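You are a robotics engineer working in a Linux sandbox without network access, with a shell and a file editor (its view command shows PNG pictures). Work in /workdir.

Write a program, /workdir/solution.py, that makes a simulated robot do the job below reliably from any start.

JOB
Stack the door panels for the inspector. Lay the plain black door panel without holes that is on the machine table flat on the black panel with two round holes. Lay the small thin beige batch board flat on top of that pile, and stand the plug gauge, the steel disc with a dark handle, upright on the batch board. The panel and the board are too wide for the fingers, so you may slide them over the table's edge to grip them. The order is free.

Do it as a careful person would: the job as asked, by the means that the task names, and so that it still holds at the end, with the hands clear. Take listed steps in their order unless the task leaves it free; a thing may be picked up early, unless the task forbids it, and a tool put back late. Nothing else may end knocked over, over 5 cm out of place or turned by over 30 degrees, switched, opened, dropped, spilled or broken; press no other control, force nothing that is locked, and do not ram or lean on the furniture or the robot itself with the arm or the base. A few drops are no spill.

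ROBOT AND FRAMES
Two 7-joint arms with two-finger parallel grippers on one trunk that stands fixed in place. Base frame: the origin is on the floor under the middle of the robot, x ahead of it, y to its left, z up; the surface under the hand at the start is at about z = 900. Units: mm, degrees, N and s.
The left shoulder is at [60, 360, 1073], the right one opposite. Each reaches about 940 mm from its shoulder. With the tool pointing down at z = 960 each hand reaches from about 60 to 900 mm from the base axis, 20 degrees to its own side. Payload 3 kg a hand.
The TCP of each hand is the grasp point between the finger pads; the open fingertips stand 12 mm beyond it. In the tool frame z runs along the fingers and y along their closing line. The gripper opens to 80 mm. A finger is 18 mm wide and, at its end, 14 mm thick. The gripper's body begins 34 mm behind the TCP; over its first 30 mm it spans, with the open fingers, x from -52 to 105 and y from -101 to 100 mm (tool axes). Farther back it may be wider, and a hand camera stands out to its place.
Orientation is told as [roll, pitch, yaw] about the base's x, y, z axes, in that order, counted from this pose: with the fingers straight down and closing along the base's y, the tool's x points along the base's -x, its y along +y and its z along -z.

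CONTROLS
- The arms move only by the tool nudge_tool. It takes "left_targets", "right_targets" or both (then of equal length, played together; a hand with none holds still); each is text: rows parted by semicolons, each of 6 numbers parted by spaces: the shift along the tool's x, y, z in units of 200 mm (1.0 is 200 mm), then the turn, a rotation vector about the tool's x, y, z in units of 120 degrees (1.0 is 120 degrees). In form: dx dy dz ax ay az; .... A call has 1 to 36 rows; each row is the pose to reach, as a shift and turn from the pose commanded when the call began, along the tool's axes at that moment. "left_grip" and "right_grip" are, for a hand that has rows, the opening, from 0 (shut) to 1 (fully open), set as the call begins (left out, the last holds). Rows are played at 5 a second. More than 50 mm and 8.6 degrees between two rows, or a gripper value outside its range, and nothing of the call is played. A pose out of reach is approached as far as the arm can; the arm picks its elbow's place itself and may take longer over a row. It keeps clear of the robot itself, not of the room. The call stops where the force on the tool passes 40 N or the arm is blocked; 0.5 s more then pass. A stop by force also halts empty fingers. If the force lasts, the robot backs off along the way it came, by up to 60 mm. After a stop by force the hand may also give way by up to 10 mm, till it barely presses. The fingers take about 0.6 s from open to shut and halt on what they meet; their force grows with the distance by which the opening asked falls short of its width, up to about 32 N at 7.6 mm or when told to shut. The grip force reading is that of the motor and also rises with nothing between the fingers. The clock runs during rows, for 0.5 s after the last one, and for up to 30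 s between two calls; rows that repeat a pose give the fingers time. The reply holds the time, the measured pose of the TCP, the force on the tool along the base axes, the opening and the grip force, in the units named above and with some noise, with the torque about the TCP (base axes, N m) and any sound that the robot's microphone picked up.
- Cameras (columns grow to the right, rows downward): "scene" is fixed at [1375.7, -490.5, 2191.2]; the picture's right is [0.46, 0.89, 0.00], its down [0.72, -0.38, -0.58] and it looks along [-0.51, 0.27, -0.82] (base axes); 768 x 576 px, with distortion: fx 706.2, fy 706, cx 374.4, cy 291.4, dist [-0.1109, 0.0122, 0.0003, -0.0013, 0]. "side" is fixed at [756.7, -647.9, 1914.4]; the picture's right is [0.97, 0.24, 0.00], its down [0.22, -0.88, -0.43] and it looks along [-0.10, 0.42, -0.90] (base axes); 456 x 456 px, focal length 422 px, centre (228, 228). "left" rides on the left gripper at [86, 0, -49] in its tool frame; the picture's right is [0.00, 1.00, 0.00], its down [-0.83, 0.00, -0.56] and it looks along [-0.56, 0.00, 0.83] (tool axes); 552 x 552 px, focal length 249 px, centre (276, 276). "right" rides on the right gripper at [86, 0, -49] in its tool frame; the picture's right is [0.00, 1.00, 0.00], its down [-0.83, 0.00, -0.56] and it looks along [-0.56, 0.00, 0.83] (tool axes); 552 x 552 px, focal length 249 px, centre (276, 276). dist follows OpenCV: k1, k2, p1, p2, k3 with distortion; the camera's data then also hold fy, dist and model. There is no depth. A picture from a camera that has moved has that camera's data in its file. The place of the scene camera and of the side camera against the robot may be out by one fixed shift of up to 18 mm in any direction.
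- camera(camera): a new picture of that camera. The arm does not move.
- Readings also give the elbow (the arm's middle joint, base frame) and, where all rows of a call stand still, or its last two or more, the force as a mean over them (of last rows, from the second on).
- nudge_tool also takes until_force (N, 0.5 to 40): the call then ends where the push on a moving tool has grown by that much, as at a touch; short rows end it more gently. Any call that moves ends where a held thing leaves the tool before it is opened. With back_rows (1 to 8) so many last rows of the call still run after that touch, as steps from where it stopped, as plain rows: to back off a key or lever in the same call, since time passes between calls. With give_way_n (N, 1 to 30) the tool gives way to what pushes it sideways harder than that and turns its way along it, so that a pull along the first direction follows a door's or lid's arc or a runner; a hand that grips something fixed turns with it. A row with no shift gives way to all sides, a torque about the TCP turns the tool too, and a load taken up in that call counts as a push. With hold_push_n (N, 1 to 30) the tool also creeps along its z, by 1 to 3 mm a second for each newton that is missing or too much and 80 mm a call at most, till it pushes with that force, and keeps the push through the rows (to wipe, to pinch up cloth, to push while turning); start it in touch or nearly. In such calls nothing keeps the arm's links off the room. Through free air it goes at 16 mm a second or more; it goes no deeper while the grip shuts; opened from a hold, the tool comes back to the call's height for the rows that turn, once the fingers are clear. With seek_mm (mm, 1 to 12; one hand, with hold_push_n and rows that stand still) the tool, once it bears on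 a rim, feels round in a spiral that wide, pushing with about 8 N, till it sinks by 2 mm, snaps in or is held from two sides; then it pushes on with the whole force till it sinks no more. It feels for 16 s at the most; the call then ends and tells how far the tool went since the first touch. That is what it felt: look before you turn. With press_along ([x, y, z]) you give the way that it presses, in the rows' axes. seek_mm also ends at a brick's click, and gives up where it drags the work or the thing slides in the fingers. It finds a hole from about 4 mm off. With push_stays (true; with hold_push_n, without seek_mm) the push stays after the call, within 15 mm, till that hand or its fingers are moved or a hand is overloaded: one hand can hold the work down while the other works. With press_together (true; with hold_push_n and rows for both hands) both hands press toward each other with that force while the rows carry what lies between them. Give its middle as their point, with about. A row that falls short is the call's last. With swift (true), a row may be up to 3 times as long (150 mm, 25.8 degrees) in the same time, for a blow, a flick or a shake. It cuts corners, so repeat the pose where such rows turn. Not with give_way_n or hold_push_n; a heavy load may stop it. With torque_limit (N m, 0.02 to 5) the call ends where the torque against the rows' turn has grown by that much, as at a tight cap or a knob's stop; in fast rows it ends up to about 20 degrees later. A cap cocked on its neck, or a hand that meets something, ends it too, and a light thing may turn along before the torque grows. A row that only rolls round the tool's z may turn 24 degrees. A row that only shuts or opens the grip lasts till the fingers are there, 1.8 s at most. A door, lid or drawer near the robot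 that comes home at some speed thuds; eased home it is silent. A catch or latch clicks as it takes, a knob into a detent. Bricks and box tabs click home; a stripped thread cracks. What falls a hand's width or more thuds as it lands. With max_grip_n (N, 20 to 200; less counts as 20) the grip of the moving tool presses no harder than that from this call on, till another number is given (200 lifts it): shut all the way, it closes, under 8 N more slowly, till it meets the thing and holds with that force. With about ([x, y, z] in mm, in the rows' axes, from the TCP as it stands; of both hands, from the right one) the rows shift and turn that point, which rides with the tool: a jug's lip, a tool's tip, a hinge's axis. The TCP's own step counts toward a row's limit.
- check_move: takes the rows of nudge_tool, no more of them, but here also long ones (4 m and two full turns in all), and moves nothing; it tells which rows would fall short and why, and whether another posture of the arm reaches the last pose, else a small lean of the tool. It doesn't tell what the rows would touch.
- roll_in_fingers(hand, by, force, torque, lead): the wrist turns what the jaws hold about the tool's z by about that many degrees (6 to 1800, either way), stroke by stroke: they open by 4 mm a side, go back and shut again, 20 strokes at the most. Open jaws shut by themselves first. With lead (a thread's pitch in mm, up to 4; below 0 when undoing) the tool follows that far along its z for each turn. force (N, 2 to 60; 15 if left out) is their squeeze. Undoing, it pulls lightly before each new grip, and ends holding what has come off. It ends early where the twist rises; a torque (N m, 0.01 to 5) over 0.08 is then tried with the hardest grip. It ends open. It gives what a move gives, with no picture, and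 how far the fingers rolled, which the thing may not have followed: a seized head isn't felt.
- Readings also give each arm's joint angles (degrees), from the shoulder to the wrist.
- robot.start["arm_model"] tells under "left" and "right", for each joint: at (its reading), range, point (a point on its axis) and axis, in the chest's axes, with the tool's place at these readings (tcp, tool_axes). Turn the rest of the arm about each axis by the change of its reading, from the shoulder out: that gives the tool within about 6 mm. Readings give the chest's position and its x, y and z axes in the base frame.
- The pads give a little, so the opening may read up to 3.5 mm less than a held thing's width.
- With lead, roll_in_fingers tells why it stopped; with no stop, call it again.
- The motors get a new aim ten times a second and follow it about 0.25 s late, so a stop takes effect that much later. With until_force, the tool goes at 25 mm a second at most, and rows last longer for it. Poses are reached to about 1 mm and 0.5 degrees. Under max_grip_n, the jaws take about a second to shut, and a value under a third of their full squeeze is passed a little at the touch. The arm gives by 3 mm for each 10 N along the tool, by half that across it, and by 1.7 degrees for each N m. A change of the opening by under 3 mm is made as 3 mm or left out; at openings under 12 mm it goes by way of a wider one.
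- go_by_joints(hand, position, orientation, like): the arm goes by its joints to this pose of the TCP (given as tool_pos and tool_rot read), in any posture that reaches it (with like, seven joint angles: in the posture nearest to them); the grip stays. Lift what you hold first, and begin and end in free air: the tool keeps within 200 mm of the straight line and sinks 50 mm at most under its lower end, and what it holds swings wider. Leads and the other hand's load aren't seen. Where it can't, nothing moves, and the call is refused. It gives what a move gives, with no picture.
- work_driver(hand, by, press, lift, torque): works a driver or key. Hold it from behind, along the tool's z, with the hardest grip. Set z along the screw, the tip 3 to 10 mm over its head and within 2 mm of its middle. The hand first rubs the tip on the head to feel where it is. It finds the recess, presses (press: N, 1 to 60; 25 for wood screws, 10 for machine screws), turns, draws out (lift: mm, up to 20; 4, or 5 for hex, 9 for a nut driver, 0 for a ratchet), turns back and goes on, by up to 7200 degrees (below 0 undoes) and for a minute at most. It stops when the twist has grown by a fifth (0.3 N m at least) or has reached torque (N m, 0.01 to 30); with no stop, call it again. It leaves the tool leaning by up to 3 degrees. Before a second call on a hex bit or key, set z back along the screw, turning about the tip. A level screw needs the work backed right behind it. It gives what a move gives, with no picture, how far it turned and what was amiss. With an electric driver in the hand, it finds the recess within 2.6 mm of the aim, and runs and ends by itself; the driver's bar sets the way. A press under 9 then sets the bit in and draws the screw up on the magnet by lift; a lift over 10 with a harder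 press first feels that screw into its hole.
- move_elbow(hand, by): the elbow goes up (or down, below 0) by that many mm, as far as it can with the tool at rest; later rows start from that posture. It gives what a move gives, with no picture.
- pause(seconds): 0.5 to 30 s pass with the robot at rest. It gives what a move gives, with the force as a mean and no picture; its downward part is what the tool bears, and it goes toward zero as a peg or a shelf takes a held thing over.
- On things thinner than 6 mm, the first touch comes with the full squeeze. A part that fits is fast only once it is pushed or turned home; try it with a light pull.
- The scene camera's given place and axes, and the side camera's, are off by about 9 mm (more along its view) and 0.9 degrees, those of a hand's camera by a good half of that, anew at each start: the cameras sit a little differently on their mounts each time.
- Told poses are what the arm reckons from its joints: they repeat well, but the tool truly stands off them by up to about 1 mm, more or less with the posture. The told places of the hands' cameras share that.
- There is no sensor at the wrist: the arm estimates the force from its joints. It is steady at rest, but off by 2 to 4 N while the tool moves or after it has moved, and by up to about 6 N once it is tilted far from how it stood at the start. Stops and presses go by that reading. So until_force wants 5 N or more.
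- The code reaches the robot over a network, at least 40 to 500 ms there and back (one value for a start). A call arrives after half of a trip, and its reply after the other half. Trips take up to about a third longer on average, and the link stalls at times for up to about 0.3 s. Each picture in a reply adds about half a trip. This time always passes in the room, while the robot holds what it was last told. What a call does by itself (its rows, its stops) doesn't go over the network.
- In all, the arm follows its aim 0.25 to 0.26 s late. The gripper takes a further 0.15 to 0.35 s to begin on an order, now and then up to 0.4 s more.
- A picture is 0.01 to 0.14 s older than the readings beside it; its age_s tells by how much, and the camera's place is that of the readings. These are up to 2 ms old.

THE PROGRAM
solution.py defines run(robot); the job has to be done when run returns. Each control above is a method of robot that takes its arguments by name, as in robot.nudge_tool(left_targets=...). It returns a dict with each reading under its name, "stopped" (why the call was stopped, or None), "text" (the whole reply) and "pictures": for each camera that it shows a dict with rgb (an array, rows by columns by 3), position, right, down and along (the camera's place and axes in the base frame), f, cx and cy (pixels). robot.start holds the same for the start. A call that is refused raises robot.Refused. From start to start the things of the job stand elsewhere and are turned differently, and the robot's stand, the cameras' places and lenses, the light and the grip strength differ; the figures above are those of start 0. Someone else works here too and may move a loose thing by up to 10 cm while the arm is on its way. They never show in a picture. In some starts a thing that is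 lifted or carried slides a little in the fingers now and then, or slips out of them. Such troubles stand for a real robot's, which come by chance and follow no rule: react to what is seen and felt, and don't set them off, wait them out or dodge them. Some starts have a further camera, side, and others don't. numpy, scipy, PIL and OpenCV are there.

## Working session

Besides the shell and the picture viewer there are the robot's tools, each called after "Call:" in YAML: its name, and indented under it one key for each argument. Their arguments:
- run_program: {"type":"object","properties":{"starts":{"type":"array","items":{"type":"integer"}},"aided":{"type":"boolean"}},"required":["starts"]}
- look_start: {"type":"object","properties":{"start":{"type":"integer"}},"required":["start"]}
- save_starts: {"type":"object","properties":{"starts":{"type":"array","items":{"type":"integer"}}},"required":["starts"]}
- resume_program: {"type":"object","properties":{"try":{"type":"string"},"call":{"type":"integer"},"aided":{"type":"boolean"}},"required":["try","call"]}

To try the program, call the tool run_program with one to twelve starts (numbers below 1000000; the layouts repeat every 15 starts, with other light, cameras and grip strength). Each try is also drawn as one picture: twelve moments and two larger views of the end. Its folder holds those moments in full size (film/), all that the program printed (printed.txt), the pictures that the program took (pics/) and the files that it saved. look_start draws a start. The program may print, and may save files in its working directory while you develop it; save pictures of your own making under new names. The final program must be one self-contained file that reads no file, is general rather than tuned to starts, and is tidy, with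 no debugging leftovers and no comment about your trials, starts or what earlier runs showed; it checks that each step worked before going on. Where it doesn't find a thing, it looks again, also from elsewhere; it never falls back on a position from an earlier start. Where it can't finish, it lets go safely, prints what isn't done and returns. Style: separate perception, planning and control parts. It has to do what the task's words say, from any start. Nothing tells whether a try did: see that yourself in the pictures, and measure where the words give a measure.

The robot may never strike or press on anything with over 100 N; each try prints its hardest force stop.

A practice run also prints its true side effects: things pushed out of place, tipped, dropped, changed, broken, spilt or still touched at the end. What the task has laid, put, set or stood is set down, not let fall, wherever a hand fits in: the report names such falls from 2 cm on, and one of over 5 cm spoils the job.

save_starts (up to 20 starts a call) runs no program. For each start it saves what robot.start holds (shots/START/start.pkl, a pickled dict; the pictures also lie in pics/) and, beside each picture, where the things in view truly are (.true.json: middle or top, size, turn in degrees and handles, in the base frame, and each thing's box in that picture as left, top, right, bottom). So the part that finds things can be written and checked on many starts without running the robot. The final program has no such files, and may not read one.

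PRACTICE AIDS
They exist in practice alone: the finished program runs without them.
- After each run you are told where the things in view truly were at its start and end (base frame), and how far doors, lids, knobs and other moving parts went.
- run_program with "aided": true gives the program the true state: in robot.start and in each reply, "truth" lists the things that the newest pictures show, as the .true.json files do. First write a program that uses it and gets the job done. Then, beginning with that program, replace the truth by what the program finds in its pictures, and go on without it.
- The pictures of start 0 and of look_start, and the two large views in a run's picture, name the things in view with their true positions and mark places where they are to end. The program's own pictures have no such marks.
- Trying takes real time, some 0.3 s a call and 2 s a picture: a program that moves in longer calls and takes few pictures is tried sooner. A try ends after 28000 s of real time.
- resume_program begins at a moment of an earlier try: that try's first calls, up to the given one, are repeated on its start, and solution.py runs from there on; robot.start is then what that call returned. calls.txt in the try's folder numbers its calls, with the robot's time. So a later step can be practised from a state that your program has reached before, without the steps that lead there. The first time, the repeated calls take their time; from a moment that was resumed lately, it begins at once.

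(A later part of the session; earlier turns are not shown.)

View /workdir/out/sheet.png

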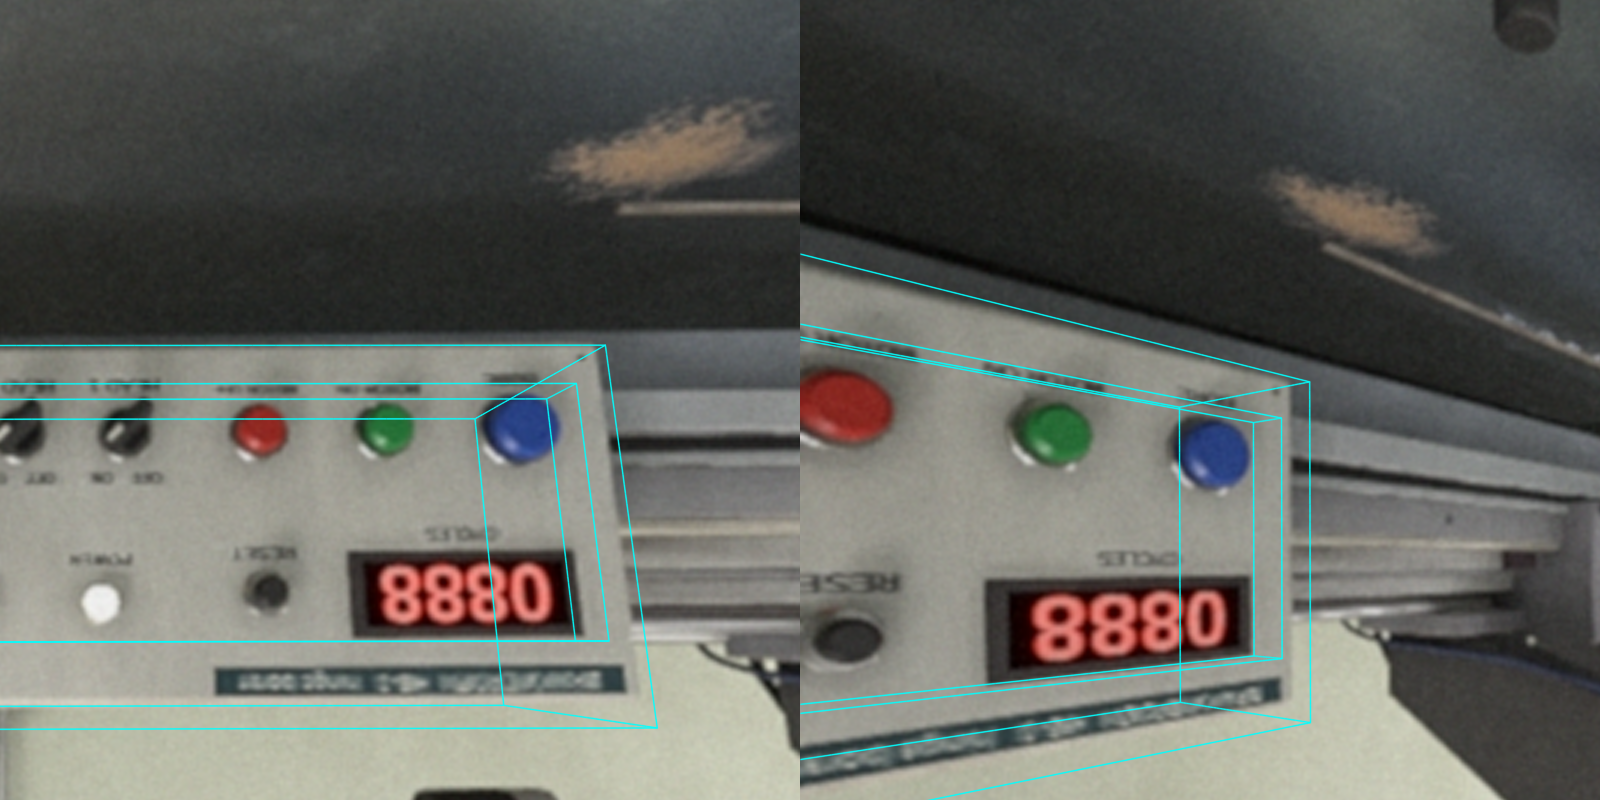

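```bash
cd /workdir; ls; ls parts dev; wc -l parts/*; ls runs; ls runs/024_start1 runs/024_start1/pics | head -40
```

```text
build.py
dev
out
parts
pics
runs
shots
solution.py
start0
dev:
__pycache__
aided.py
data.py
dbg1.py
dbg_carry.py
dbg_grid.py
feas.py
frames.py
harness.py
kin0.py
logview.py
notes.sh
null1.py
overlay.py
plantest.py
sheets.py
sol.py
truth.py
xp.py

parts:
00_head.py
10_geometry.py
20_robot_model.py
30_workplace.py
50_space.py
52_motion.py
54_skills.py
56_looks.py
70_control.py
72_handling.py
80_job.py
   14 parts/00_head.py
  166 parts/10_geometry.py
  182 parts/20_robot_model.py
   73 parts/30_workplace.py
  184 parts/50_space.py
  242 parts/52_motion.py
  525 parts/54_skills.py
   22 parts/56_looks.py
  179 parts/70_control.py
  100 parts/72_handling.py
  241 parts/80_job.py
 1928 total
002_start0
003_start0
004_start0
005_start0
006_start0
007_start11
009_start19
009_start22
009_start23
009_start3
009_start33
009_start34
009_start4
009_start8
010_start15
010_start30
010_start45
011_start45
012_start45
013_start0
014_start0
015_start0
016_start0
017_start0
018_start0
019_start14
020_start14
021_start14
022_start0
023_start0
024_start1
024_start12
024_start14
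024_start2
024_start34
024_start7
025_start10
025_start11
025_start13
025_start3
025_start5
025_start6
025_start8
025_start9
runs/024_start1:
calls.txt
film
film.png
log.pkl
notes.txt
pics
printed.txt
solution.py

runs/024_start1/pics:
000_left.json
000_left.png
000_right.json
000_right.png
000_scene.json
000_scene.png
000_side.json
000_side.png
023_scene.json
023_scene.png
024_side.json
024_side.png
028_scene.json
028_scene.png
029_right.json
029_right.png
030_side.json
030_side.png
035_scene.json
035_scene.png
036_right.json
036_right.png
037_side.json
037_side.png
046_scene.json
046_scene.png
047_right.json
047_right.png
048_side.json
```

```bash
cd /workdir; cat parts/00_head.py parts/10_geometry.py parts/20_robot_model.py parts/30_workplace.py
```

```text
"""Stack two door panels, a batch board and a plug gauge on a boring machine's table."""

import copy
import itertools
import math
from contextlib import contextmanager
from dataclasses import dataclass, field, replace
from functools import cached_property, partial

import cv2
import numpy as np
from scipy import ndimage, optimize, spatial
from scipy.sparse import csgraph, csr_matrix
from scipy.spatial.transform import Rotation
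# ======================================================================================
# Geometry
# ======================================================================================

UP = np.array([0.0, 0.0, 1.0])
TOOL_DOWN = np.diag([-1.0, 1.0, -1.0])


def unit(v):
    v = np.asarray(v, float)
    return v / np.linalg.norm(v, axis=-1, keepdims=True)


def wrap(angle, period=360.0):
    """The angle brought into -period/2 .. period/2."""
    return (angle + period / 2) % period - period / 2


def heading_vector(heading):
    return np.array([math.cos(math.radians(heading)), math.sin(math.radians(heading)), 0.0])


def heading_of(v):
    return math.degrees(math.atan2(v[1], v[0]))


def dot(a, b):
    return (a * b).sum(-1)


def leading(flags):
    """How many of the flags are true before the first that is not."""
    return len(flags) if np.all(flags) else int(np.argmin(flags))


def cross_matrix(v):
    return np.array([[0, -v[2], v[1]], [v[2], 0, -v[0]], [-v[1], v[0], 0]])


def turn_about(axis, degrees):
    """The rotation about a unit axis by one angle, or one for each of many."""
    cross, angle = cross_matrix(axis), np.radians(degrees)[..., None, None]
    return np.eye(3) + np.sin(angle) * cross + (1 - np.cos(angle)) * (cross @ cross)


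def frame(position=(0, 0, 0), axes=None):
    """A pose as a 4 x 4 matrix."""
    pose = np.eye(4)
    pose[:3, 3] = position
    if axes is not None:
        pose[:3, :3] = axes
    return pose


def frames(positions, axes):
    poses = np.tile(np.eye(4), (len(positions), 1, 1))
    poses[:, :3, 3], poses[:, :3, :3] = positions, axes
    return poses


def flat_frame(x, y, z, yaw):
    return frame((x, y, z), turn_about(UP, yaw))


def inverse(pose):
    return frame(-pose[:3, :3].T @ pose[:3, 3], pose[:3, :3].T)


def apply(pose, points):
    return np.asarray(points, float) @ pose[:3, :3].T + pose[:3, 3]


def shifted(pose, by):
    """The pose moved by a vector of the base frame."""
    return frame(pose[:3, 3] + by, pose[:3, :3])


def backed_off(pose, distance):
    """The tool pose drawn back along the fingers."""
    return shifted(pose, -distance * pose[:3, 2])


def pose_gap(a, b):
    """Distance in mm and angle in degrees between two poses."""
    cosine = (np.trace(a[:3, :3].T @ b[:3, :3]) - 1) / 2
    return np.linalg.norm(a[:3, 3] - b[:3, 3]), math.degrees(math.acos(min(1.0, max(-1.0, cosine))))


def interpolate(start, poses, step=40.0, turn=7.0):
    """Straight ways from start through the poses, cut into short steps (start left out)."""
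    steps = []
    for end in poses:
        distance, angle = pose_gap(start, end)
        count = max(1, math.ceil(max(distance / step, angle / turn) - 1e-6))
        shares = np.arange(1, count + 1)[:, None] / count
        twist = Rotation.from_matrix(start[:3, :3].T @ end[:3, :3]).as_rotvec()
        steps.append(frames(start[:3, 3] + shares * (end[:3, 3] - start[:3, 3]),
                            start[:3, :3] @ Rotation.from_rotvec(shares * twist).as_matrix()))
        start = end
    return np.concatenate(steps)


def subdivide(corners, steps):
    """Straight ways through rows of numbers, cut so that no number changes by more than its step."""
    corners = np.asarray(corners, float)
    parts = [corners[:1]]
    for start, end in itertools.pairwise(corners):
        count = max(1, math.ceil(np.max(np.abs(end - start) / steps)))
        parts.append(np.linspace(start, end, count + 1)[1:])
    return np.concatenate(parts)


def tool_axes(heading, pitch, roll):
    """Axes of a tool that points along a heading, pitched below the level.

    With roll 0 the fingers close level and the hand camera is on the underside; with roll
    90 or -90 one finger is above the other.
    """
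    ahead = heading_vector(heading)
    z = ahead * math.cos(math.radians(pitch)) - UP * math.sin(math.radians(pitch))
    y = turn_about(z, roll) @ heading_vector(heading + 90)
    return np.column_stack([cross_matrix(y) @ z, y, z])


@dataclass(frozen=True)
class Block:
    """A box given by the pose of its middle and its size."""
    pose: np.ndarray
    size: tuple

    @staticmethod
    def spanning(pose, x, y, z):
        """The box that spans these ranges along the axes of a pose."""
        low, high = np.array([x, y, z], float).T
        return Block(pose @ frame((low + high) / 2), tuple(high - low))

    @property
    def middle(self):
        return self.pose[:3, 3]

    @property
    def yaw(self):
        return heading_of(self.pose[:3, 0])

    @property
    def top(self):
        return self.middle[2] + self.size[2] / 2

    def outline(self, grow=0.0):
        """The corners of the top face, counter-clockwise."""
        x, y, z = np.array(self.size) / 2 + [grow, grow, 0]
        return apply(self.pose, [(x, y, z), (-x, y, z), (-x, -y, z), (x, -y, z)])

    def covers(self, point, margin=0.0):
        """Whether a point lies over or under the box, at least margin inside its outline."""
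        local = apply(inverse(self.pose), point)
        return np.all(np.abs(local[..., :2]) <= np.array(self.size[:2]) / 2 - margin, axis=-1)

    def gap_to(self, other):
        """A lower bound of the level distance between two flat boxes (below 0: they overlap)."""
        gaps = []
        for a, b in ((self, other), (other, self)):
            corners = apply(inverse(a.pose), b.outline())[:, :2]
            half = np.array(a.size[:2]) / 2
            gaps += [*(corners.min(0) - half), *(-half - corners.max(0))]
        return max(gaps)
# ======================================================================================
# Model of the robot: kinematics and shape
# ======================================================================================

HANDS = ("left", "right")
FINGERTIP = 12.0            # the fingertips stand this far beyond the TCP
FINGER_THICKNESS = 14.0
PALM = 34.0                 # the gripper's body begins this far behind the TCP
FULL_OPENING = 80.0
HAND_CAMERA = frame((86, 0, -49), np.array([[0, 1, 0], [-0.829, 0, -0.559], [-0.559, 0, 0.829]]).T)

# Balls that fill the right arm (the left is its mirror image): link, place from the shoulder
# with all joints at zero, radius.
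ARM_BALLS = np.array([
    (1, 0, -70, 0, 60), (1, 0, -30, -50, 60), (1, 0, 0, -120, 60),
    (2, 0, 70, 0, 60), (2, 0, 0, 0, 62), (2, 0, 30, 60, 60), (2, 0, 0, 125, 60), (2, 0, 0, 180, 58),
    (3, 0, 0, 225, 60), (3, 35, 25, 270, 58), (3, 82, 58, 316, 55), (3, 82, 10, 316, 55),
    (4, 82, -58, 316, 55), (4, 40, -25, 365, 58), (4, 0, 0, 412, 58),
    (5, 0, 0, 470, 58), (5, 0, 35, 515, 52), (5, 0, 70, 560, 42), (5, 0, 85, 605, 40),
    (5, 0, 90, 650, 42), (5, 0, 75, 700, 54),
    (6, 0, 0, 700, 54), (6, -45, 0, 700, 52), (6, -88, 0, 660, 50), (6, -88, 0, 710, 50),
    (7, -88, 0, 760, 48), (7, -88, 0, 790, 46)], float)

# Balls that fill the gripper's body and its camera: place in the tool frame, radius.
HAND_BALLS = np.array(
    [(x, y, -46, 13) for x in (-10, 10) for y in (-89, -60, -30, 0, 30, 60, 89)]
    + [(0, y, -75, 30) for y in (-73, -37, 0, 37, 73)]
    + [(0, -62, -118, 28), (0, 62, -118, 28), (-32, 0, -68, 28), (50, 0, -72, 24), (86, 0, -56, 30)], float)

# Balls that hold the wrist, on the tool's axis, with some room to spare.
WRIST_BALLS = np.array([(0, 0, -117, 56), (0, 0, -147, 58), (0, 0, -197, 60), (0, 0, -247, 60)], float)

# Balls that fill one finger: x, distance from the pad's face, z in the tool frame, radius.
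FINGER_BALLS = np.array([(-3, 7, 5, 7.5), (3, 7, 5, 7.5), (0, 9, -8, 10), (0, 15, -24, 12)], float)

# The stand that carries the arms, and its mast: ranges of x, y and z in the base frame.
STAND = [((-230, 155), (-495, 495), (680, 742)),
         ((-235, -155), (-40, 40), (740, 1500)), ((-280, -60), (-130, 130), (1470, 1750)),
         ((-95, 135), (270, 450), (740, 830)), ((-95, 135), (-450, -270), (740, 830)),
         ((-10, 130), (290, 430), (830, 900)), ((-10, 130), (-430, -290), (830, 900))]


def turned(axis, angles, vectors):
    """Vectors turned about one axis, each by its own angle in radians."""
    along = dot(vectors, axis)[..., None] * axis
    return (along + np.cos(angles)[..., None] * (vectors - along)
            + np.sin(angles)[..., None] * (vectors @ cross_matrix(axis).T))


def angle_about(axis, start, end):
    """The turn about an axis that takes one vector to the other."""
    return np.arctan2(dot(start @ cross_matrix(axis).T, end),
                      dot(start, end) - dot(start, axis) * dot(end, axis))


def angles_for(axis, vector, direction, wanted):
    """The two turns of a vector that give it the wanted part along a direction (NaN if none)."""
    fixed = dot(vector, axis) * dot(direction, axis)
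    cosine, sine = dot(vector, direction) - fixed, dot(vector @ cross_matrix(axis).T, direction)
    with np.errstate(invalid="ignore", divide="ignore"):
        spread = np.arccos((wanted - fixed) / np.hypot(cosine, sine))
    return np.arctan2(sine, cosine) + np.array([spread, -spread])


class ArmModel:
    """Kinematics of one arm; every method works on many postures at once."""

    def __init__(self, description, chest):
        self.low, self.high = np.array(description["range"], float).T
        points = apply(chest, description["point"])
        axes = unit(np.array(description["axis"]) @ chest[:3, :3].T)
        tool = chest @ frame(description["tcp"],
                             Rotation.from_matrix(np.array(description["tool_axes"]).T).as_matrix())
        self._set_joints(points, axes, tool)
        links = self.links(-np.array([description["at"]], float))[0]
        self._set_joints(np.array([apply(link, p) for link, p in zip(links, points)]),
                         np.array([link[:3, :3] @ a for link, a in zip(links, axes)]), links[6] @ tool)
        self.shoulder, self.elbow, self.wrist = self.points[[1, 3, 5]]
        self.ball_links = ARM_BALLS[:, 0].astype(int) - 1
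        mirror = (1, -np.sign(self.shoulder[1]), 1)
        self.ball_places = np.column_stack([ARM_BALLS[:, 1:4] * mirror + self.shoulder,
                                            np.ones(len(ARM_BALLS))])

    def _set_joints(self, points, axes, tool):
        self.points, self.axes, self.tool_at_zero = points, axes, tool
        self._twists = np.zeros((7, 4, 4))
        for twist, point, axis in zip(self._twists, points, axes):
            twist[:3, :3] = cross_matrix(axis)
            twist[:3, 3] = -np.cross(axis, point)
        self._twists_squared = self._twists @ self._twists

    def links(self, postures):
        """How each link has moved from where it is with all joints at zero."""
        angles = np.radians(postures)[..., None, None]
        links = np.eye(4) + np.sin(angles) * self._twists + (1 - np.cos(angles)) * self._twists_squared
        for joint in range(1, 7):
            links[:, joint] = links[:, joint - 1] @ links[:, joint]
        return links

    def tools(self, postures):
        return self.links(postures)[:, 6] @ self.tool_at_zero

    def tool(self, posture):
        return self.tools(np.array([posture], float))[0]

    def balls(self, postures):
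        """The middles of the arm's balls and the tool's pose."""
        links = self.links(postures)
        middles = np.einsum("nbij,bj->nbi", links[:, self.ball_links, :3], self.ball_places)
        return middles, links[:, 6] @ self.tool_at_zero

    def limit_margin(self, postures):
        return np.minimum(postures - self.low, self.high - postures).min(-1)

    def solve(self, goals, spacing=8.0, margin=6.0):
        """All postures that reach the goal poses, with the last joint stepped through its range.

        Gives the number of the goal that each posture reaches, and the postures.
        """
        axis = self.axes
        lasts = np.radians(np.arange(self.low[6] + margin, self.high[6] - margin, spacing))[:, None, None]
        undone = np.eye(4) - np.sin(lasts) * self._twists[6] + (1 - np.cos(lasts)) * self._twists_squared[6]
        link = ((goals @ inverse(self.tool_at_zero))[:, None] @ undone).reshape(-1, 4, 4)
        source = np.arange(len(link))
        joints = np.zeros((len(link), 7))
        joints[:, 6] = np.tile(lasts.ravel(), len(goals))

        def branch(joint, angles):
            """Keeps those of the two angles of each posture that the joint can take."""
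            angles = self._into_range(joint, angles)
            side, kept = np.nonzero(np.abs(np.degrees(angles) - (self.low[joint] + self.high[joint]) / 2)
                                    < (self.high[joint] - self.low[joint]) / 2 - margin)
            branched = joints[kept]
            branched[:, joint] = angles[side, kept]
            return source[kept], branched, kept

        upper, fore = self.shoulder - self.elbow, self.wrist - self.elbow
        reach = link[:, :3, :3] @ self.wrist + link[:, :3, 3] - self.shoulder
        source, joints, _ = branch(3, angles_for(axis[3], fore, upper,
                                                 (upper @ upper + fore @ fore - dot(reach, reach)) / 2))
        from_hand = -np.einsum("nij,ni->nj", link[source, :3, :3], reach[source])
        from_forearm = turned(axis[3], -joints[:, 3], upper) - fore
        source, joints, kept = branch(5, angles_for(axis[5], from_hand, axis[4], from_forearm @ axis[4]))
        joints[:, 4] = angle_about(axis[4], turned(axis[5], joints[:, 5], from_hand[kept]), from_forearm[kept])
        ball = np.array([axis[2], axis[1]])[:, None]
        for joint in (3, 4, 5):
            ball = turned(axis[joint], -joints[:, joint], ball)
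        along, across = np.einsum("nij,knj->kni", link[source, :3, :3], ball)
        source, joints, kept = branch(1, angles_for(axis[1], axis[2], axis[0], along @ axis[0]))
        joints[:, 0] = angle_about(axis[0], turned(axis[1], joints[:, 1], axis[2]), along[kept])
        joints[:, 2] = angle_about(axis[2], axis[1], turned(axis[1], -joints[:, 1],
                                                            turned(axis[0], -joints[:, 0], across[kept])))
        postures = np.degrees(self._into_range(slice(None), joints))
        inside = self.limit_margin(postures) >= margin - 1e-6
        return source[inside] // len(lasts), postures[inside]

    def _into_range(self, joint, angles):
        middle = np.radians(self.low[joint] + self.high[joint]) / 2
        return middle + wrap(angles - middle, 2 * math.pi)

    def track(self, postures, goals):
        """The postures after a short step to the goal poses, and the strain of that step.

        Like the arm's controller, this moves the joints as little as it can. The strain is the
        most that a joint turns for 40 mm or 7 degrees of the tool, and infinite if it falls behind.
        """
        before, sizes = postures, []
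        for _ in range(3):
            links = self.links(postures)
            tools = links[:, 6] @ self.tool_at_zero
            axes = np.einsum("njab,jb->nja", links[:, :, :3, :3], self.axes)
            points = np.einsum("njab,jb->nja", links[:, :, :3, :3], self.points) + links[:, :, :3, 3]
            jacobian = np.concatenate([np.cross(axes, tools[:, None, :3, 3] - points) / 1000, axes], axis=2)
            turn = goals[..., :3, :3] @ tools[:, :3, :3].transpose(0, 2, 1)
            error = np.concatenate([(goals[..., :3, 3] - tools[:, :3, 3]) / 1000,
                                    (turn[:, [2, 0, 1], [1, 2, 0]] - turn[:, [1, 2, 0], [2, 0, 1]]) / 2], axis=1)
            square = jacobian.transpose(0, 2, 1) @ jacobian + 1e-4 * np.eye(6)
            motion = (jacobian @ np.linalg.solve(square, error[..., None]))[..., 0]
            postures = postures + np.clip(np.degrees(motion), -40, 40)
            sizes.append(np.linalg.norm(error / np.repeat([0.04, 0.12], 3), axis=1))
        strain = np.abs(postures - before).max(1) / np.maximum(sizes[0], 0.3)
        return postures, np.where(sizes[-1] < 0.05, strain, np.inf)
# ======================================================================================
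# Model of the workplace and the things
# ======================================================================================

PANEL_SIZE = (360.0, 225.0, 18.0)
PANEL_RECESS = 2.4          # the field inside a panel's frame lies this much lower
PANEL_FIELD = (260.0, 125.0, PANEL_RECESS)
FRAME_WIDTH = (PANEL_SIZE[1] - PANEL_FIELD[1]) / 2
BOARD_SIZE = (140.0, 90.0, 6.0)
GAUGE_SIZE = (35.0, 35.0, 77.0)
SUPPORTS = {"plain": "bored", "board": "plain", "gauge": "board"}

# The machine frame has its origin on the table's front edge, in front of the nearer boring
# head; x points into the table, y along the edge and z up from the table top.
# Parts: ranges of x, y and z, and a radius by which the part is rounded out.
MACHINE_PARTS = {
    "table": ((-4, 1100), (-2100, 655), (-900, 0), 1),
    "cupboard handles": ((-45, 0), (-1000, 0), (-900, -260), 10),
    "fence": ((343, 373), (-113, 252), (0, 22), 6),
    "offcuts": ((150, 400), (297, 640), (0, 22), 4),
    "hinge tray": ((258, 560), (-1290, -1083), (0, 70), 10),
    "near bit": ((144, 144), (0, 0), (207, 260), 30),
    "far bit": ((144, 144), (244, 244), (207, 260), 30),
    "near head": ((144, 144), (0, 0), (252, 1000), 57),
    "far head": ((144, 144), (244, 244), (252, 1000), 57),
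    "depth stops": ((80, 150), (-25, 270), (385, 1000), 12),
    "head carriers": ((180, 340), (-95, 340), (430, 1000), 15),
    "carrier arms": ((340, 1100), (-70, 315), (310, 1000), 15),
    "control box": ((560, 700), (-885, -355), (131, 340), 6),
    "buttons": ((547, 560), (-585, -394), (167, 300), 7),
    "switches": ((534, 560), (-870, -612), (163, 300), 10),
    "stop button": ((515, 560), (-860, -797), (160, 222), 10),
    "air valve": ((515, 700), (-1220, -890), (130, 300), 12),
    "gantry": ((650, 1100), (-2100, 655), (0, 330), 10),
    "trolley": ((-1000, -130), (425, 1500), (-900, -172), 20),
    "trolley load": ((-620, -235), (745, 1500), (-180, 400), 20),
}


@dataclass(frozen=True)
class Layout:
    """Where the machine and the four things of the job are; None for what is not known."""
    machine: np.ndarray = None
    bored: Block = None
    plain: Block = None
    board: Block = None
    gauge: Block = None
    doubt: float = 0.0          # by how much all of this may be off

    def without(self, *names):
        return replace(self, **dict.fromkeys(names))

    def things(self):
        named = {name: getattr(self, name) for name in ("bored", "plain", "board", "gauge")}
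        return {name: thing for name, thing in named.items() if thing is not None}

    @property
    def table_height(self):
        return self.machine[2, 3]

    @property
    def inward(self):
        """The heading that leads from the table's edge straight into the table."""
        return heading_of(self.machine[:3, 0])

    def depth_of(self, points):
        """How far points lie inside the table's front edge."""
        return apply(inverse(self.machine), points)[..., 0]

    def part(self, name):
        return Block.spanning(self.machine, *MACHINE_PARTS[name][:3])
```

```bash
cd /workdir; cat parts/80_job.py; cat dev/harness.py dev/data.py dev/aided.py
```

```text
# ======================================================================================
# The job
# ======================================================================================

TITLES = {"bored": "the bored panel", "plain": "the plain panel", "board": "the batch board", "gauge": "the plug gauge"}


def is_stacked(layout, name):
    """Whether a thing lies flat or stands upright on what it belongs on."""
    thing, support = getattr(layout, name), getattr(layout, SUPPORTS[name])
    return (thing is not None and support is not None and thing.pose[2, 2] > 0.999
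            and abs(thing.middle[2] - thing.size[2] / 2 - support.top) < PANEL_RECESS + 1
            and support.covers(thing.middle, 18))


def misfit(layout, name):
    """By how many mm and degrees a stacked flat thing is off the middle of its support."""
    thing, support = getattr(layout, name), getattr(layout, SUPPORTS[name])
    return np.linalg.norm(thing.middle[:2] - support.middle[:2]), abs(wrap(thing.yaw - support.yaw, 180))


class Job:
    """Looks at the table and does what is left to do, step by step."""

    MOST_STEPS = 40

    def __init__(self, body, sight):
        self.body, self.sight = body, sight
        self.random = np.random.default_rng(0)
        self.resting = {}               # hand: the posture in which it has been put out of the way
        self.squarings = 0
        self.failures = 0               # of late
        self.holding = None             # the thing that was last picked up, its planner and its transfer

    @property
    def layout(self):
        return self.sight.layout

    def run(self):
        self.sight.study(self.views(self.body.robot.start["pictures"]))
        for hand in HANDS:
            self.rest(hand)
            self.body.arms[hand].try_grip()
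        print("strength", [arm.strength for arm in self.body.arms.values()])  # DEV
        self.glance()
        for _ in range(self.MOST_STEPS):
            step = self.next_step()
            if step is None:
                break
            print("STEP", step.func.__name__, step.args, self.body.readings["time_s"])  # DEV
            try:
                step()
                self.failures *= 0.7
            except Setback as setback:
                self.failures += 1
                print(f"Setback: {setback}.")
                self.note_loss()
                self.glance()
        for hand in HANDS:
            self.rest(hand)

    def note_loss(self):
        """If the carried thing is gone from the hand, opens that and expects the thing below it."""
        if self.holding:
            name, planner, transfer = self.holding
            arm, size = self.body.arms[transfer.pick.hand], planner.thing.size
            if not arm.is_holding and getattr(self.layout, name) is None:
                arm.let_go(FULL_OPENING)
                x, y, _ = apply(arm.pose, planner.loaded(arm.hand, transfer.grip).load.balls[:, :3].mean(0))
                self.sight.expect(name, Block(flat_frame(x, y, self.layout.table_height + size[2] / 2, 0), size))

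    def next_step(self):
        if any(arm.is_holding for arm in self.body.arms.values()):
            return partial(self.deliver)
        for name in TITLES:
            if not self.sight.is_sure(name):
                return partial(self.look_at, name)
        for name in FLAT_KINDS:
            if not is_stacked(self.layout, name):
                return partial(self.fetch, name)
            shift, turn = misfit(self.layout, name)
            if name == "plain" and not is_stacked(self.layout, "board") and (shift > 14 or turn > 5) and self.squarings < 3:
                return partial(self.square, name)
        return None if is_stacked(self.layout, "gauge") else partial(self.fetch, "gauge")

    # Getting about ---------------------------------------------------------------------

    def space(self, hand, other_posture=None):
        other = self.body.other(hand)
        return Space(hand, self.body.arms[hand].model, self.layout,
                     robot_balls(other.model, other.posture if other_posture is None else other_posture))

    def spaces(self):
        """The room of each arm while the other one rests."""
        return {hand: self.space(hand, self.resting[self.body.other(hand).hand]) for hand in HANDS}

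    def rest(self, hand):
        arm, space = self.body.arms[hand], self.space(hand)
        if hand not in self.resting or np.abs(arm.posture - self.resting[hand]).max() > 3:
            self.go_to(space, rest_fits(space))
            self.resting[hand] = arm.posture

    def go_to(self, space, fits):
        """Takes the arm to the beginning of one of the fits, and gives that."""
        arm = self.body.arms[space.hand]
        found = plan_approach(space, arm.posture, fits, self.random)
        if not found:
            raise Setback(f"no free way is found for the {arm.hand} arm")
        arm.travel(space, found[0])
        return found[1]

    def approach(self, fits):
        """Clears the other arm away and takes the hand to where one of its fits begins; gives that."""
        arm = self.body.arms[min(fits, key=lambda fit: fit.cost).hand]
        self.rest(self.body.other(arm.hand).hand)
        fit = self.go_to(self.space(arm.hand), [fit for fit in fits if fit.hand == arm.hand])
        if arm.opening != fit.course.opening:
            arm.set_opening(fit.course.opening)
        return fit

    def make_ready(self, space, fit):
        """Makes sure that the arm can go through the course from the posture that it has come into."""
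        arm = self.body.arms[fit.hand]
        if course_clearance(space, arm.posture, fit.course.steps) < min(fit.clearance, 12) - 5:
            arm.hop(fit.postures[0])
            if course_clearance(space, arm.posture, fit.course.steps) < -8:
                raise Setback(f"the {arm.hand} arm has not come into the planned posture")

    # Looking ---------------------------------------------------------------------------

    def views(self, pictures):
        return pictures

    def glance(self, *hands):
        """Studies new pictures from the fixed cameras and those of these hands."""
        pictures = {}
        for camera in self.body.robot.start["pictures"]:
            if camera in hands or camera not in HANDS:
                pictures |= self.body.call("camera", camera=camera)["pictures"]
        self.sight.study(self.views(pictures))

    def look_at(self, name):
        thing = getattr(self.layout, name)
        points = np.concatenate([thing.outline(), [thing.middle + thing.size[2] / 2 * UP]])
        fits = [fit for space in self.spaces().values() for fit in look_fits(space, points, 190 + thing.size[0] / 2.5)]
        hand = min(fits, key=lambda fit: fit.cost + joint_distance(self.body.arms[fit.hand].posture, fit.postures[0]) / 60).hand
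        self.approach([fit for fit in fits if fit.hand == hand])
        self.glance(hand)

    def has_moved(self, hand, name):
        """Looks whether a thing is still where it was taken to be."""
        before = getattr(self.layout, name)
        self.glance(hand)
        now = getattr(self.layout, name)
        return now is None or np.linalg.norm(now.middle - before.middle) > 8 or (
            name != "gauge" and abs(wrap(now.yaw - before.yaw, 180)) > 4)

    def confirm(self, hand, name):
        if self.has_moved(hand, name):
            raise Setback(f"{TITLES[name]} is no longer where it was")

    # Handling --------------------------------------------------------------------------

    def whim(self):
        """A random cost that makes the next try differ from those that have just failed."""
        return self.random.uniform(0, 40 * min(self.failures, 4))

    def slide(self, planner, goal):
        """Slides a flat thing to a place, or as far toward it as one stroke goes."""
        name, spaces, way = planner.name, self.spaces(), planner.way(goal)
        ways = ([] if way is None else [way]) + planner.sidesteps(goal)
        strokes = ([fit for space in spaces.values() for fit in planner.strokes(space, way)] for way in ways)
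        fits = next(filter(None, strokes), None)
        if not fits:
            raise Setback(f"no way is found to slide {TITLES[name]}")
        whims = {manner: 2 * self.whim() for manner in (PINCH, PRESS, LEAN)}
        fit = self.approach([replace(fit, course=replace(fit.course, cost=fit.course.cost + self.whim()
                                                         + whims[fit.course.manner])) for fit in fits])
        self.make_ready(self.space(fit.hand).without(name), fit)
        self.confirm(fit.hand, name)
        print("  stroke", fit.hand, fit.course.manner.touches.__name__, len(fit.postures) - 2, "steps; goal", np.round(goal, 1), "cl", round(fit.clearance), "from thing", np.round(apply(inverse(planner.thing.pose), fit.course.legs["touch"][0][:3, 3])))  # DEV
        self.sight.expect(name, planner.thing)
        motion = slide_with(self.body.arms[fit.hand], fit.course)
        self.sight.expect(name, Block(motion @ planner.thing.pose, planner.thing.size))

    def square(self, name):
        self.squarings += 1
        self.slide(Slide(self.layout, name, SUPPORTS[name]), place_of(getattr(self.layout, SUPPORTS[name])))

    def transfer_planner(self, name):
        if name == "gauge":
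            return GaugeTransfer(self.spaces(), self.random)
        strength = min(arm.strength for arm in self.body.arms.values())
        sag = float(np.clip(3.2 * (22.5 - strength), 3, 26)) if name == "plain" else 4.0
        return FlatTransfer(self.spaces(), name, sag, self.random)

    def fetch(self, name):
        """Picks a thing up if a hand can take it where it lies, else slides it toward the table's edge."""
        planner = self.transfer_planner(name)
        transfer = planner.plan()
        if transfer:
            return self.pick(name, planner, transfer)
        if name in FLAT_KINDS:
            slide = Slide(self.layout, name)
            transfer = planner.plan([(place, cost + self.whim()) for place, cost in planner.edge_places(slide)])
        if not transfer:
            raise Setback(f"no way is found to move {TITLES[name]}")
        return self.slide(slide, transfer.pick.course.place)

    def pick(self, name, planner, transfer):
        arm = self.body.arms[transfer.pick.hand]
        print("  transfer", arm.hand, {k: v for k, v in vars(transfer.grip).items() if k != "kind"}, round(transfer.pick.clearance), round(transfer.put.clearance), transfer.put.course.cost)  # DEV
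        self.approach([transfer.pick])
        self.make_ready(self.space(arm.hand).without(name), transfer.pick)
        self.confirm(arm.hand, name)
        self.sight.expect(name, planner.thing)
        self.holding = name, planner, transfer
        pick_up(arm, transfer.pick.course, transfer.grip.thickness)
        self.glance(arm.hand)
        self.sight.expect(name, None)
        arm.travel(planner.loaded(arm.hand, transfer.grip), transfer.way)
        self.put(transfer.put)

    def deliver(self):
        """Plans anew how to take the held thing to its support."""
        name, earlier, transfer = self.holding
        planner = earlier.in_spaces(self.spaces())
        hand, grip = transfer.pick.hand, transfer.grip
        self.put(self.go_to(planner.loaded(hand, grip), planner.puts(hand, grip)))

    def put(self, fit):
        name, planner, _ = self.holding
        arm = self.body.arms[fit.hand]
        self.make_ready(self.space(arm.hand), fit)
        self.confirm(arm.hand, SUPPORTS[name])
        self.sight.expect(name, Block(fit.course.outcome, planner.thing.size))
        (stand_down if name == "gauge" else lay_down)(arm, fit.course)


def run(robot):
    Job(Body(robot), Sight()).run()
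"""Development harness: logs calls, and can stand in the truth for perception."""
import sys,os,pickle,time,traceback
os.environ.setdefault('OMP_NUM_THREADS','1')
sys.path.insert(0,'/workdir/dev')
import numpy as np, sol, truth as T
from sol import *
NAMES={v:k for k,v in T.NAMES.items()}
def on_trolley(tap,t,rep):
    if t['name']!='door panel': return False
    if not hasattr(tap,'machine') or callable(tap.machine):
        c=[x['centre'] for x in rep['truth'] if x['name']=='bored door panel'][0]
        tap.number=int(np.argmin([np.linalg.norm(T.layout(k).bored.middle-c) for k in range(15)])); tap.machine=T.layout(tap.number).machine
    return apply(inverse(tap.machine),t['centre'])[1]>650
class Tap:
    """Wraps the robot; keeps every reply (without pixels) and the latest truth."""
    def __init__(s,robot):
        s.r=robot; s.start=robot.start; s.Refused=robot.Refused; s.log=[]; s.true={}; s.fresh=set(); s.active=None; s.n=-1; s.note('start',{},robot.start)
    def note(s,name,args,rep):
        e={k:v for k,v in rep.items() if k not in('pictures','text')}
        e['pictures']={c:{k:v for k,v in p.items() if k!='rgb'} for c,p in rep.get('pictures',{}).items()}
        s.log.append((name,args,e)); s.n+=1
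        e['truth']=[t for t in rep.get('truth',[]) if t['name'] in NAMES and not on_trolley(s,t,rep)]
        for t in e['truth']:
            old=s.true.get(NAMES.get(t['name']))
            if old and NAMES[t['name']]!=s.active and np.linalg.norm(np.subtract(old['centre'],t['centre']))>4: print('   [%d] MOVED %s'%(s.n,NAMES[t['name']]),old['centre'],'->',t['centre'],old['yaw'],t['yaw'],t['tilt'])
            if t['name'] in NAMES: s.true[NAMES[t['name']]]=t; s.fresh.add(NAMES[t['name']])
        if rep.get('stopped') and 'as much as was asked' not in str(rep['stopped']): print('   [%d] %s'%(s.n,rep['stopped'].split('(the readings')[0].replace('the force on the tool passed its limit','force')[:110]))
        for k in rep:
            if 'out of reach' in k or 'sound' in k or 'heard' in k: print('   [%d] %s: %s'%(s.n,k,rep[k]))
    def __getattr__(s,name):
        def f(**a):
            try: rep=getattr(s.r,name)(**a)
            except s.Refused as e:
                print('   refused',name,str(e)[:150]); s.log.append((name,a,None)); s.n+=1; raise
            s.note(name,a,rep); return rep
        return f
def tblock(t):
    b=T.block(t)
    if t['name']=='plug gauge': return Block(b.pose,GAUGE_SIZE)
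    return Block(b.pose,BOARD_SIZE if 'board' in t['name'] else PANEL_SIZE)
def layout_number(tap):
    c=np.array(tap.true['bored']['centre']); return int(np.argmin([np.linalg.norm(T.layout(s).bored.middle-c) for s in range(15)]))
class TruthSight:
    def __init__(s,tap):
        s.tap=tap; s.n=layout_number(tap); s.layout=T.layout(s.n); s.sure=set(); s.held=set(); print('layout',s.n)
    def is_sure(s,name): return name in s.sure
    def expect(s,name,thing):
        s.tap.log.append(('expect',name,None if thing is None else thing.pose))
        s.tap.active=name
        s.sure.discard(name); s.layout=replace(s.layout,**{name:thing}); (s.held.add if thing is None else s.held.discard)(name)
    def study(s,views):
        for n in s.tap.fresh:
            t=s.tap.true[n]; old=getattr(s.layout,n); new=tblock(t)
            if n in s.held: print('   held',n,t['centre'],t['yaw'],t['tilt'],t['foot_top_z']); continue
            if old is None or np.linalg.norm(old.middle-new.middle)>.7 or abs(wrap(old.yaw-new.yaw,180))>.5 and n!='gauge':
                print('   true',n,t['centre'],t['yaw'],'tilt',t['tilt'],'off',old is not None and (np.round(apply(inverse(old.pose),new.middle),1).tolist(),round(wrap(new.yaw-old.yaw,180),1)),'u %.0f'%s.layout.depth_of(new.middle))
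            s.layout=replace(s.layout,**{n:new})
            for c,p in views.items():
                if c in HANDS and len(views)<4:
                    d=new.middle-p['position']
                    if 150<np.linalg.norm(d)<480 and unit(d)@p['along']>.85: s.sure.add(n)
        s.tap.fresh=set()
        if s.tap.active in s.sure: s.tap.active=None
def run_with(robot,make_sight,body=lambda job:job.run()):
    import contextlib
    tap=Tap(robot); t=time.time(); err=''
    with open('notes.txt','w',buffering=1) as f, contextlib.redirect_stdout(f):
        try: body(Job(Body(tap),make_sight(tap)))
        except Exception: err=traceback.format_exc(); print(err)
    pickle.dump(tap.log,open('log.pkl','wb'))
    txt=open('notes.txt').read()
    print('END calls %d real %.0f steps %d setbacks %d %s'%(len(tap.log),time.time()-t,txt.count('STEP'),txt.count('Setback:'),err[-200:]))
def run_truth(robot): run_with(robot,TruthSight)
"""Recorded runs as sequences of glances and expectations (development only)."""
import sys,pickle,glob,os,re; sys.path.insert(0,'/workdir/dev')
import numpy as np, cv2, truth as T, sol
from sol import *
NAMES={v:k for k,v in T.NAMES.items()}
SIZES={'plain':PANEL_SIZE,'bored':PANEL_SIZE,'board':BOARD_SIZE,'gauge':GAUGE_SIZE}
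def number(run): return int(re.search(r'start(\d+)',run).group(1))
def events(run,pixels=True):
    """yields ('glance',call,pictures,readings,truth) and ('expect',name,pose)"""
    log=pickle.load(open(run+'/log.pkl','rb')); n=-1; pics={}; true={}; read={}; M=T.layout(number(run)).machine
    for name,args,rep in log+[('end',None,None)]:
        if pics and (name!='camera' or first==0 or args['camera'] in pics): yield 'glance',first,pics,dict(read),dict(true); pics={}
        if name=='expect': yield 'expect',args,rep; continue
        n+=1
        if rep is None: continue
        read.update(rep)
        for t in rep.get('truth',[]):
            if t['name'] in NAMES and apply(inverse(M),t['centre'])[1]<650: true[NAMES[t['name']]]=t
        for c,p in rep['pictures'].items():
            if not pics: first=n
            p=dict(p); p['file']=f'{run}/pics/{n:03d}_{c}.png'
            if pixels: p['rgb']=cv2.imread(p['file'])[...,::-1].copy()
            pics[c]=p
def glances(run,pixels=True): return [e for e in events(run,pixels) if e[0]=='glance']
RUNS=sorted(glob.glob('/workdir/runs/02[245]_start*'),key=number)
import sys; sys.path.insert(0,'/workdir/dev')
from harness import *
def run(robot): run_with(robot,TruthSight)
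```

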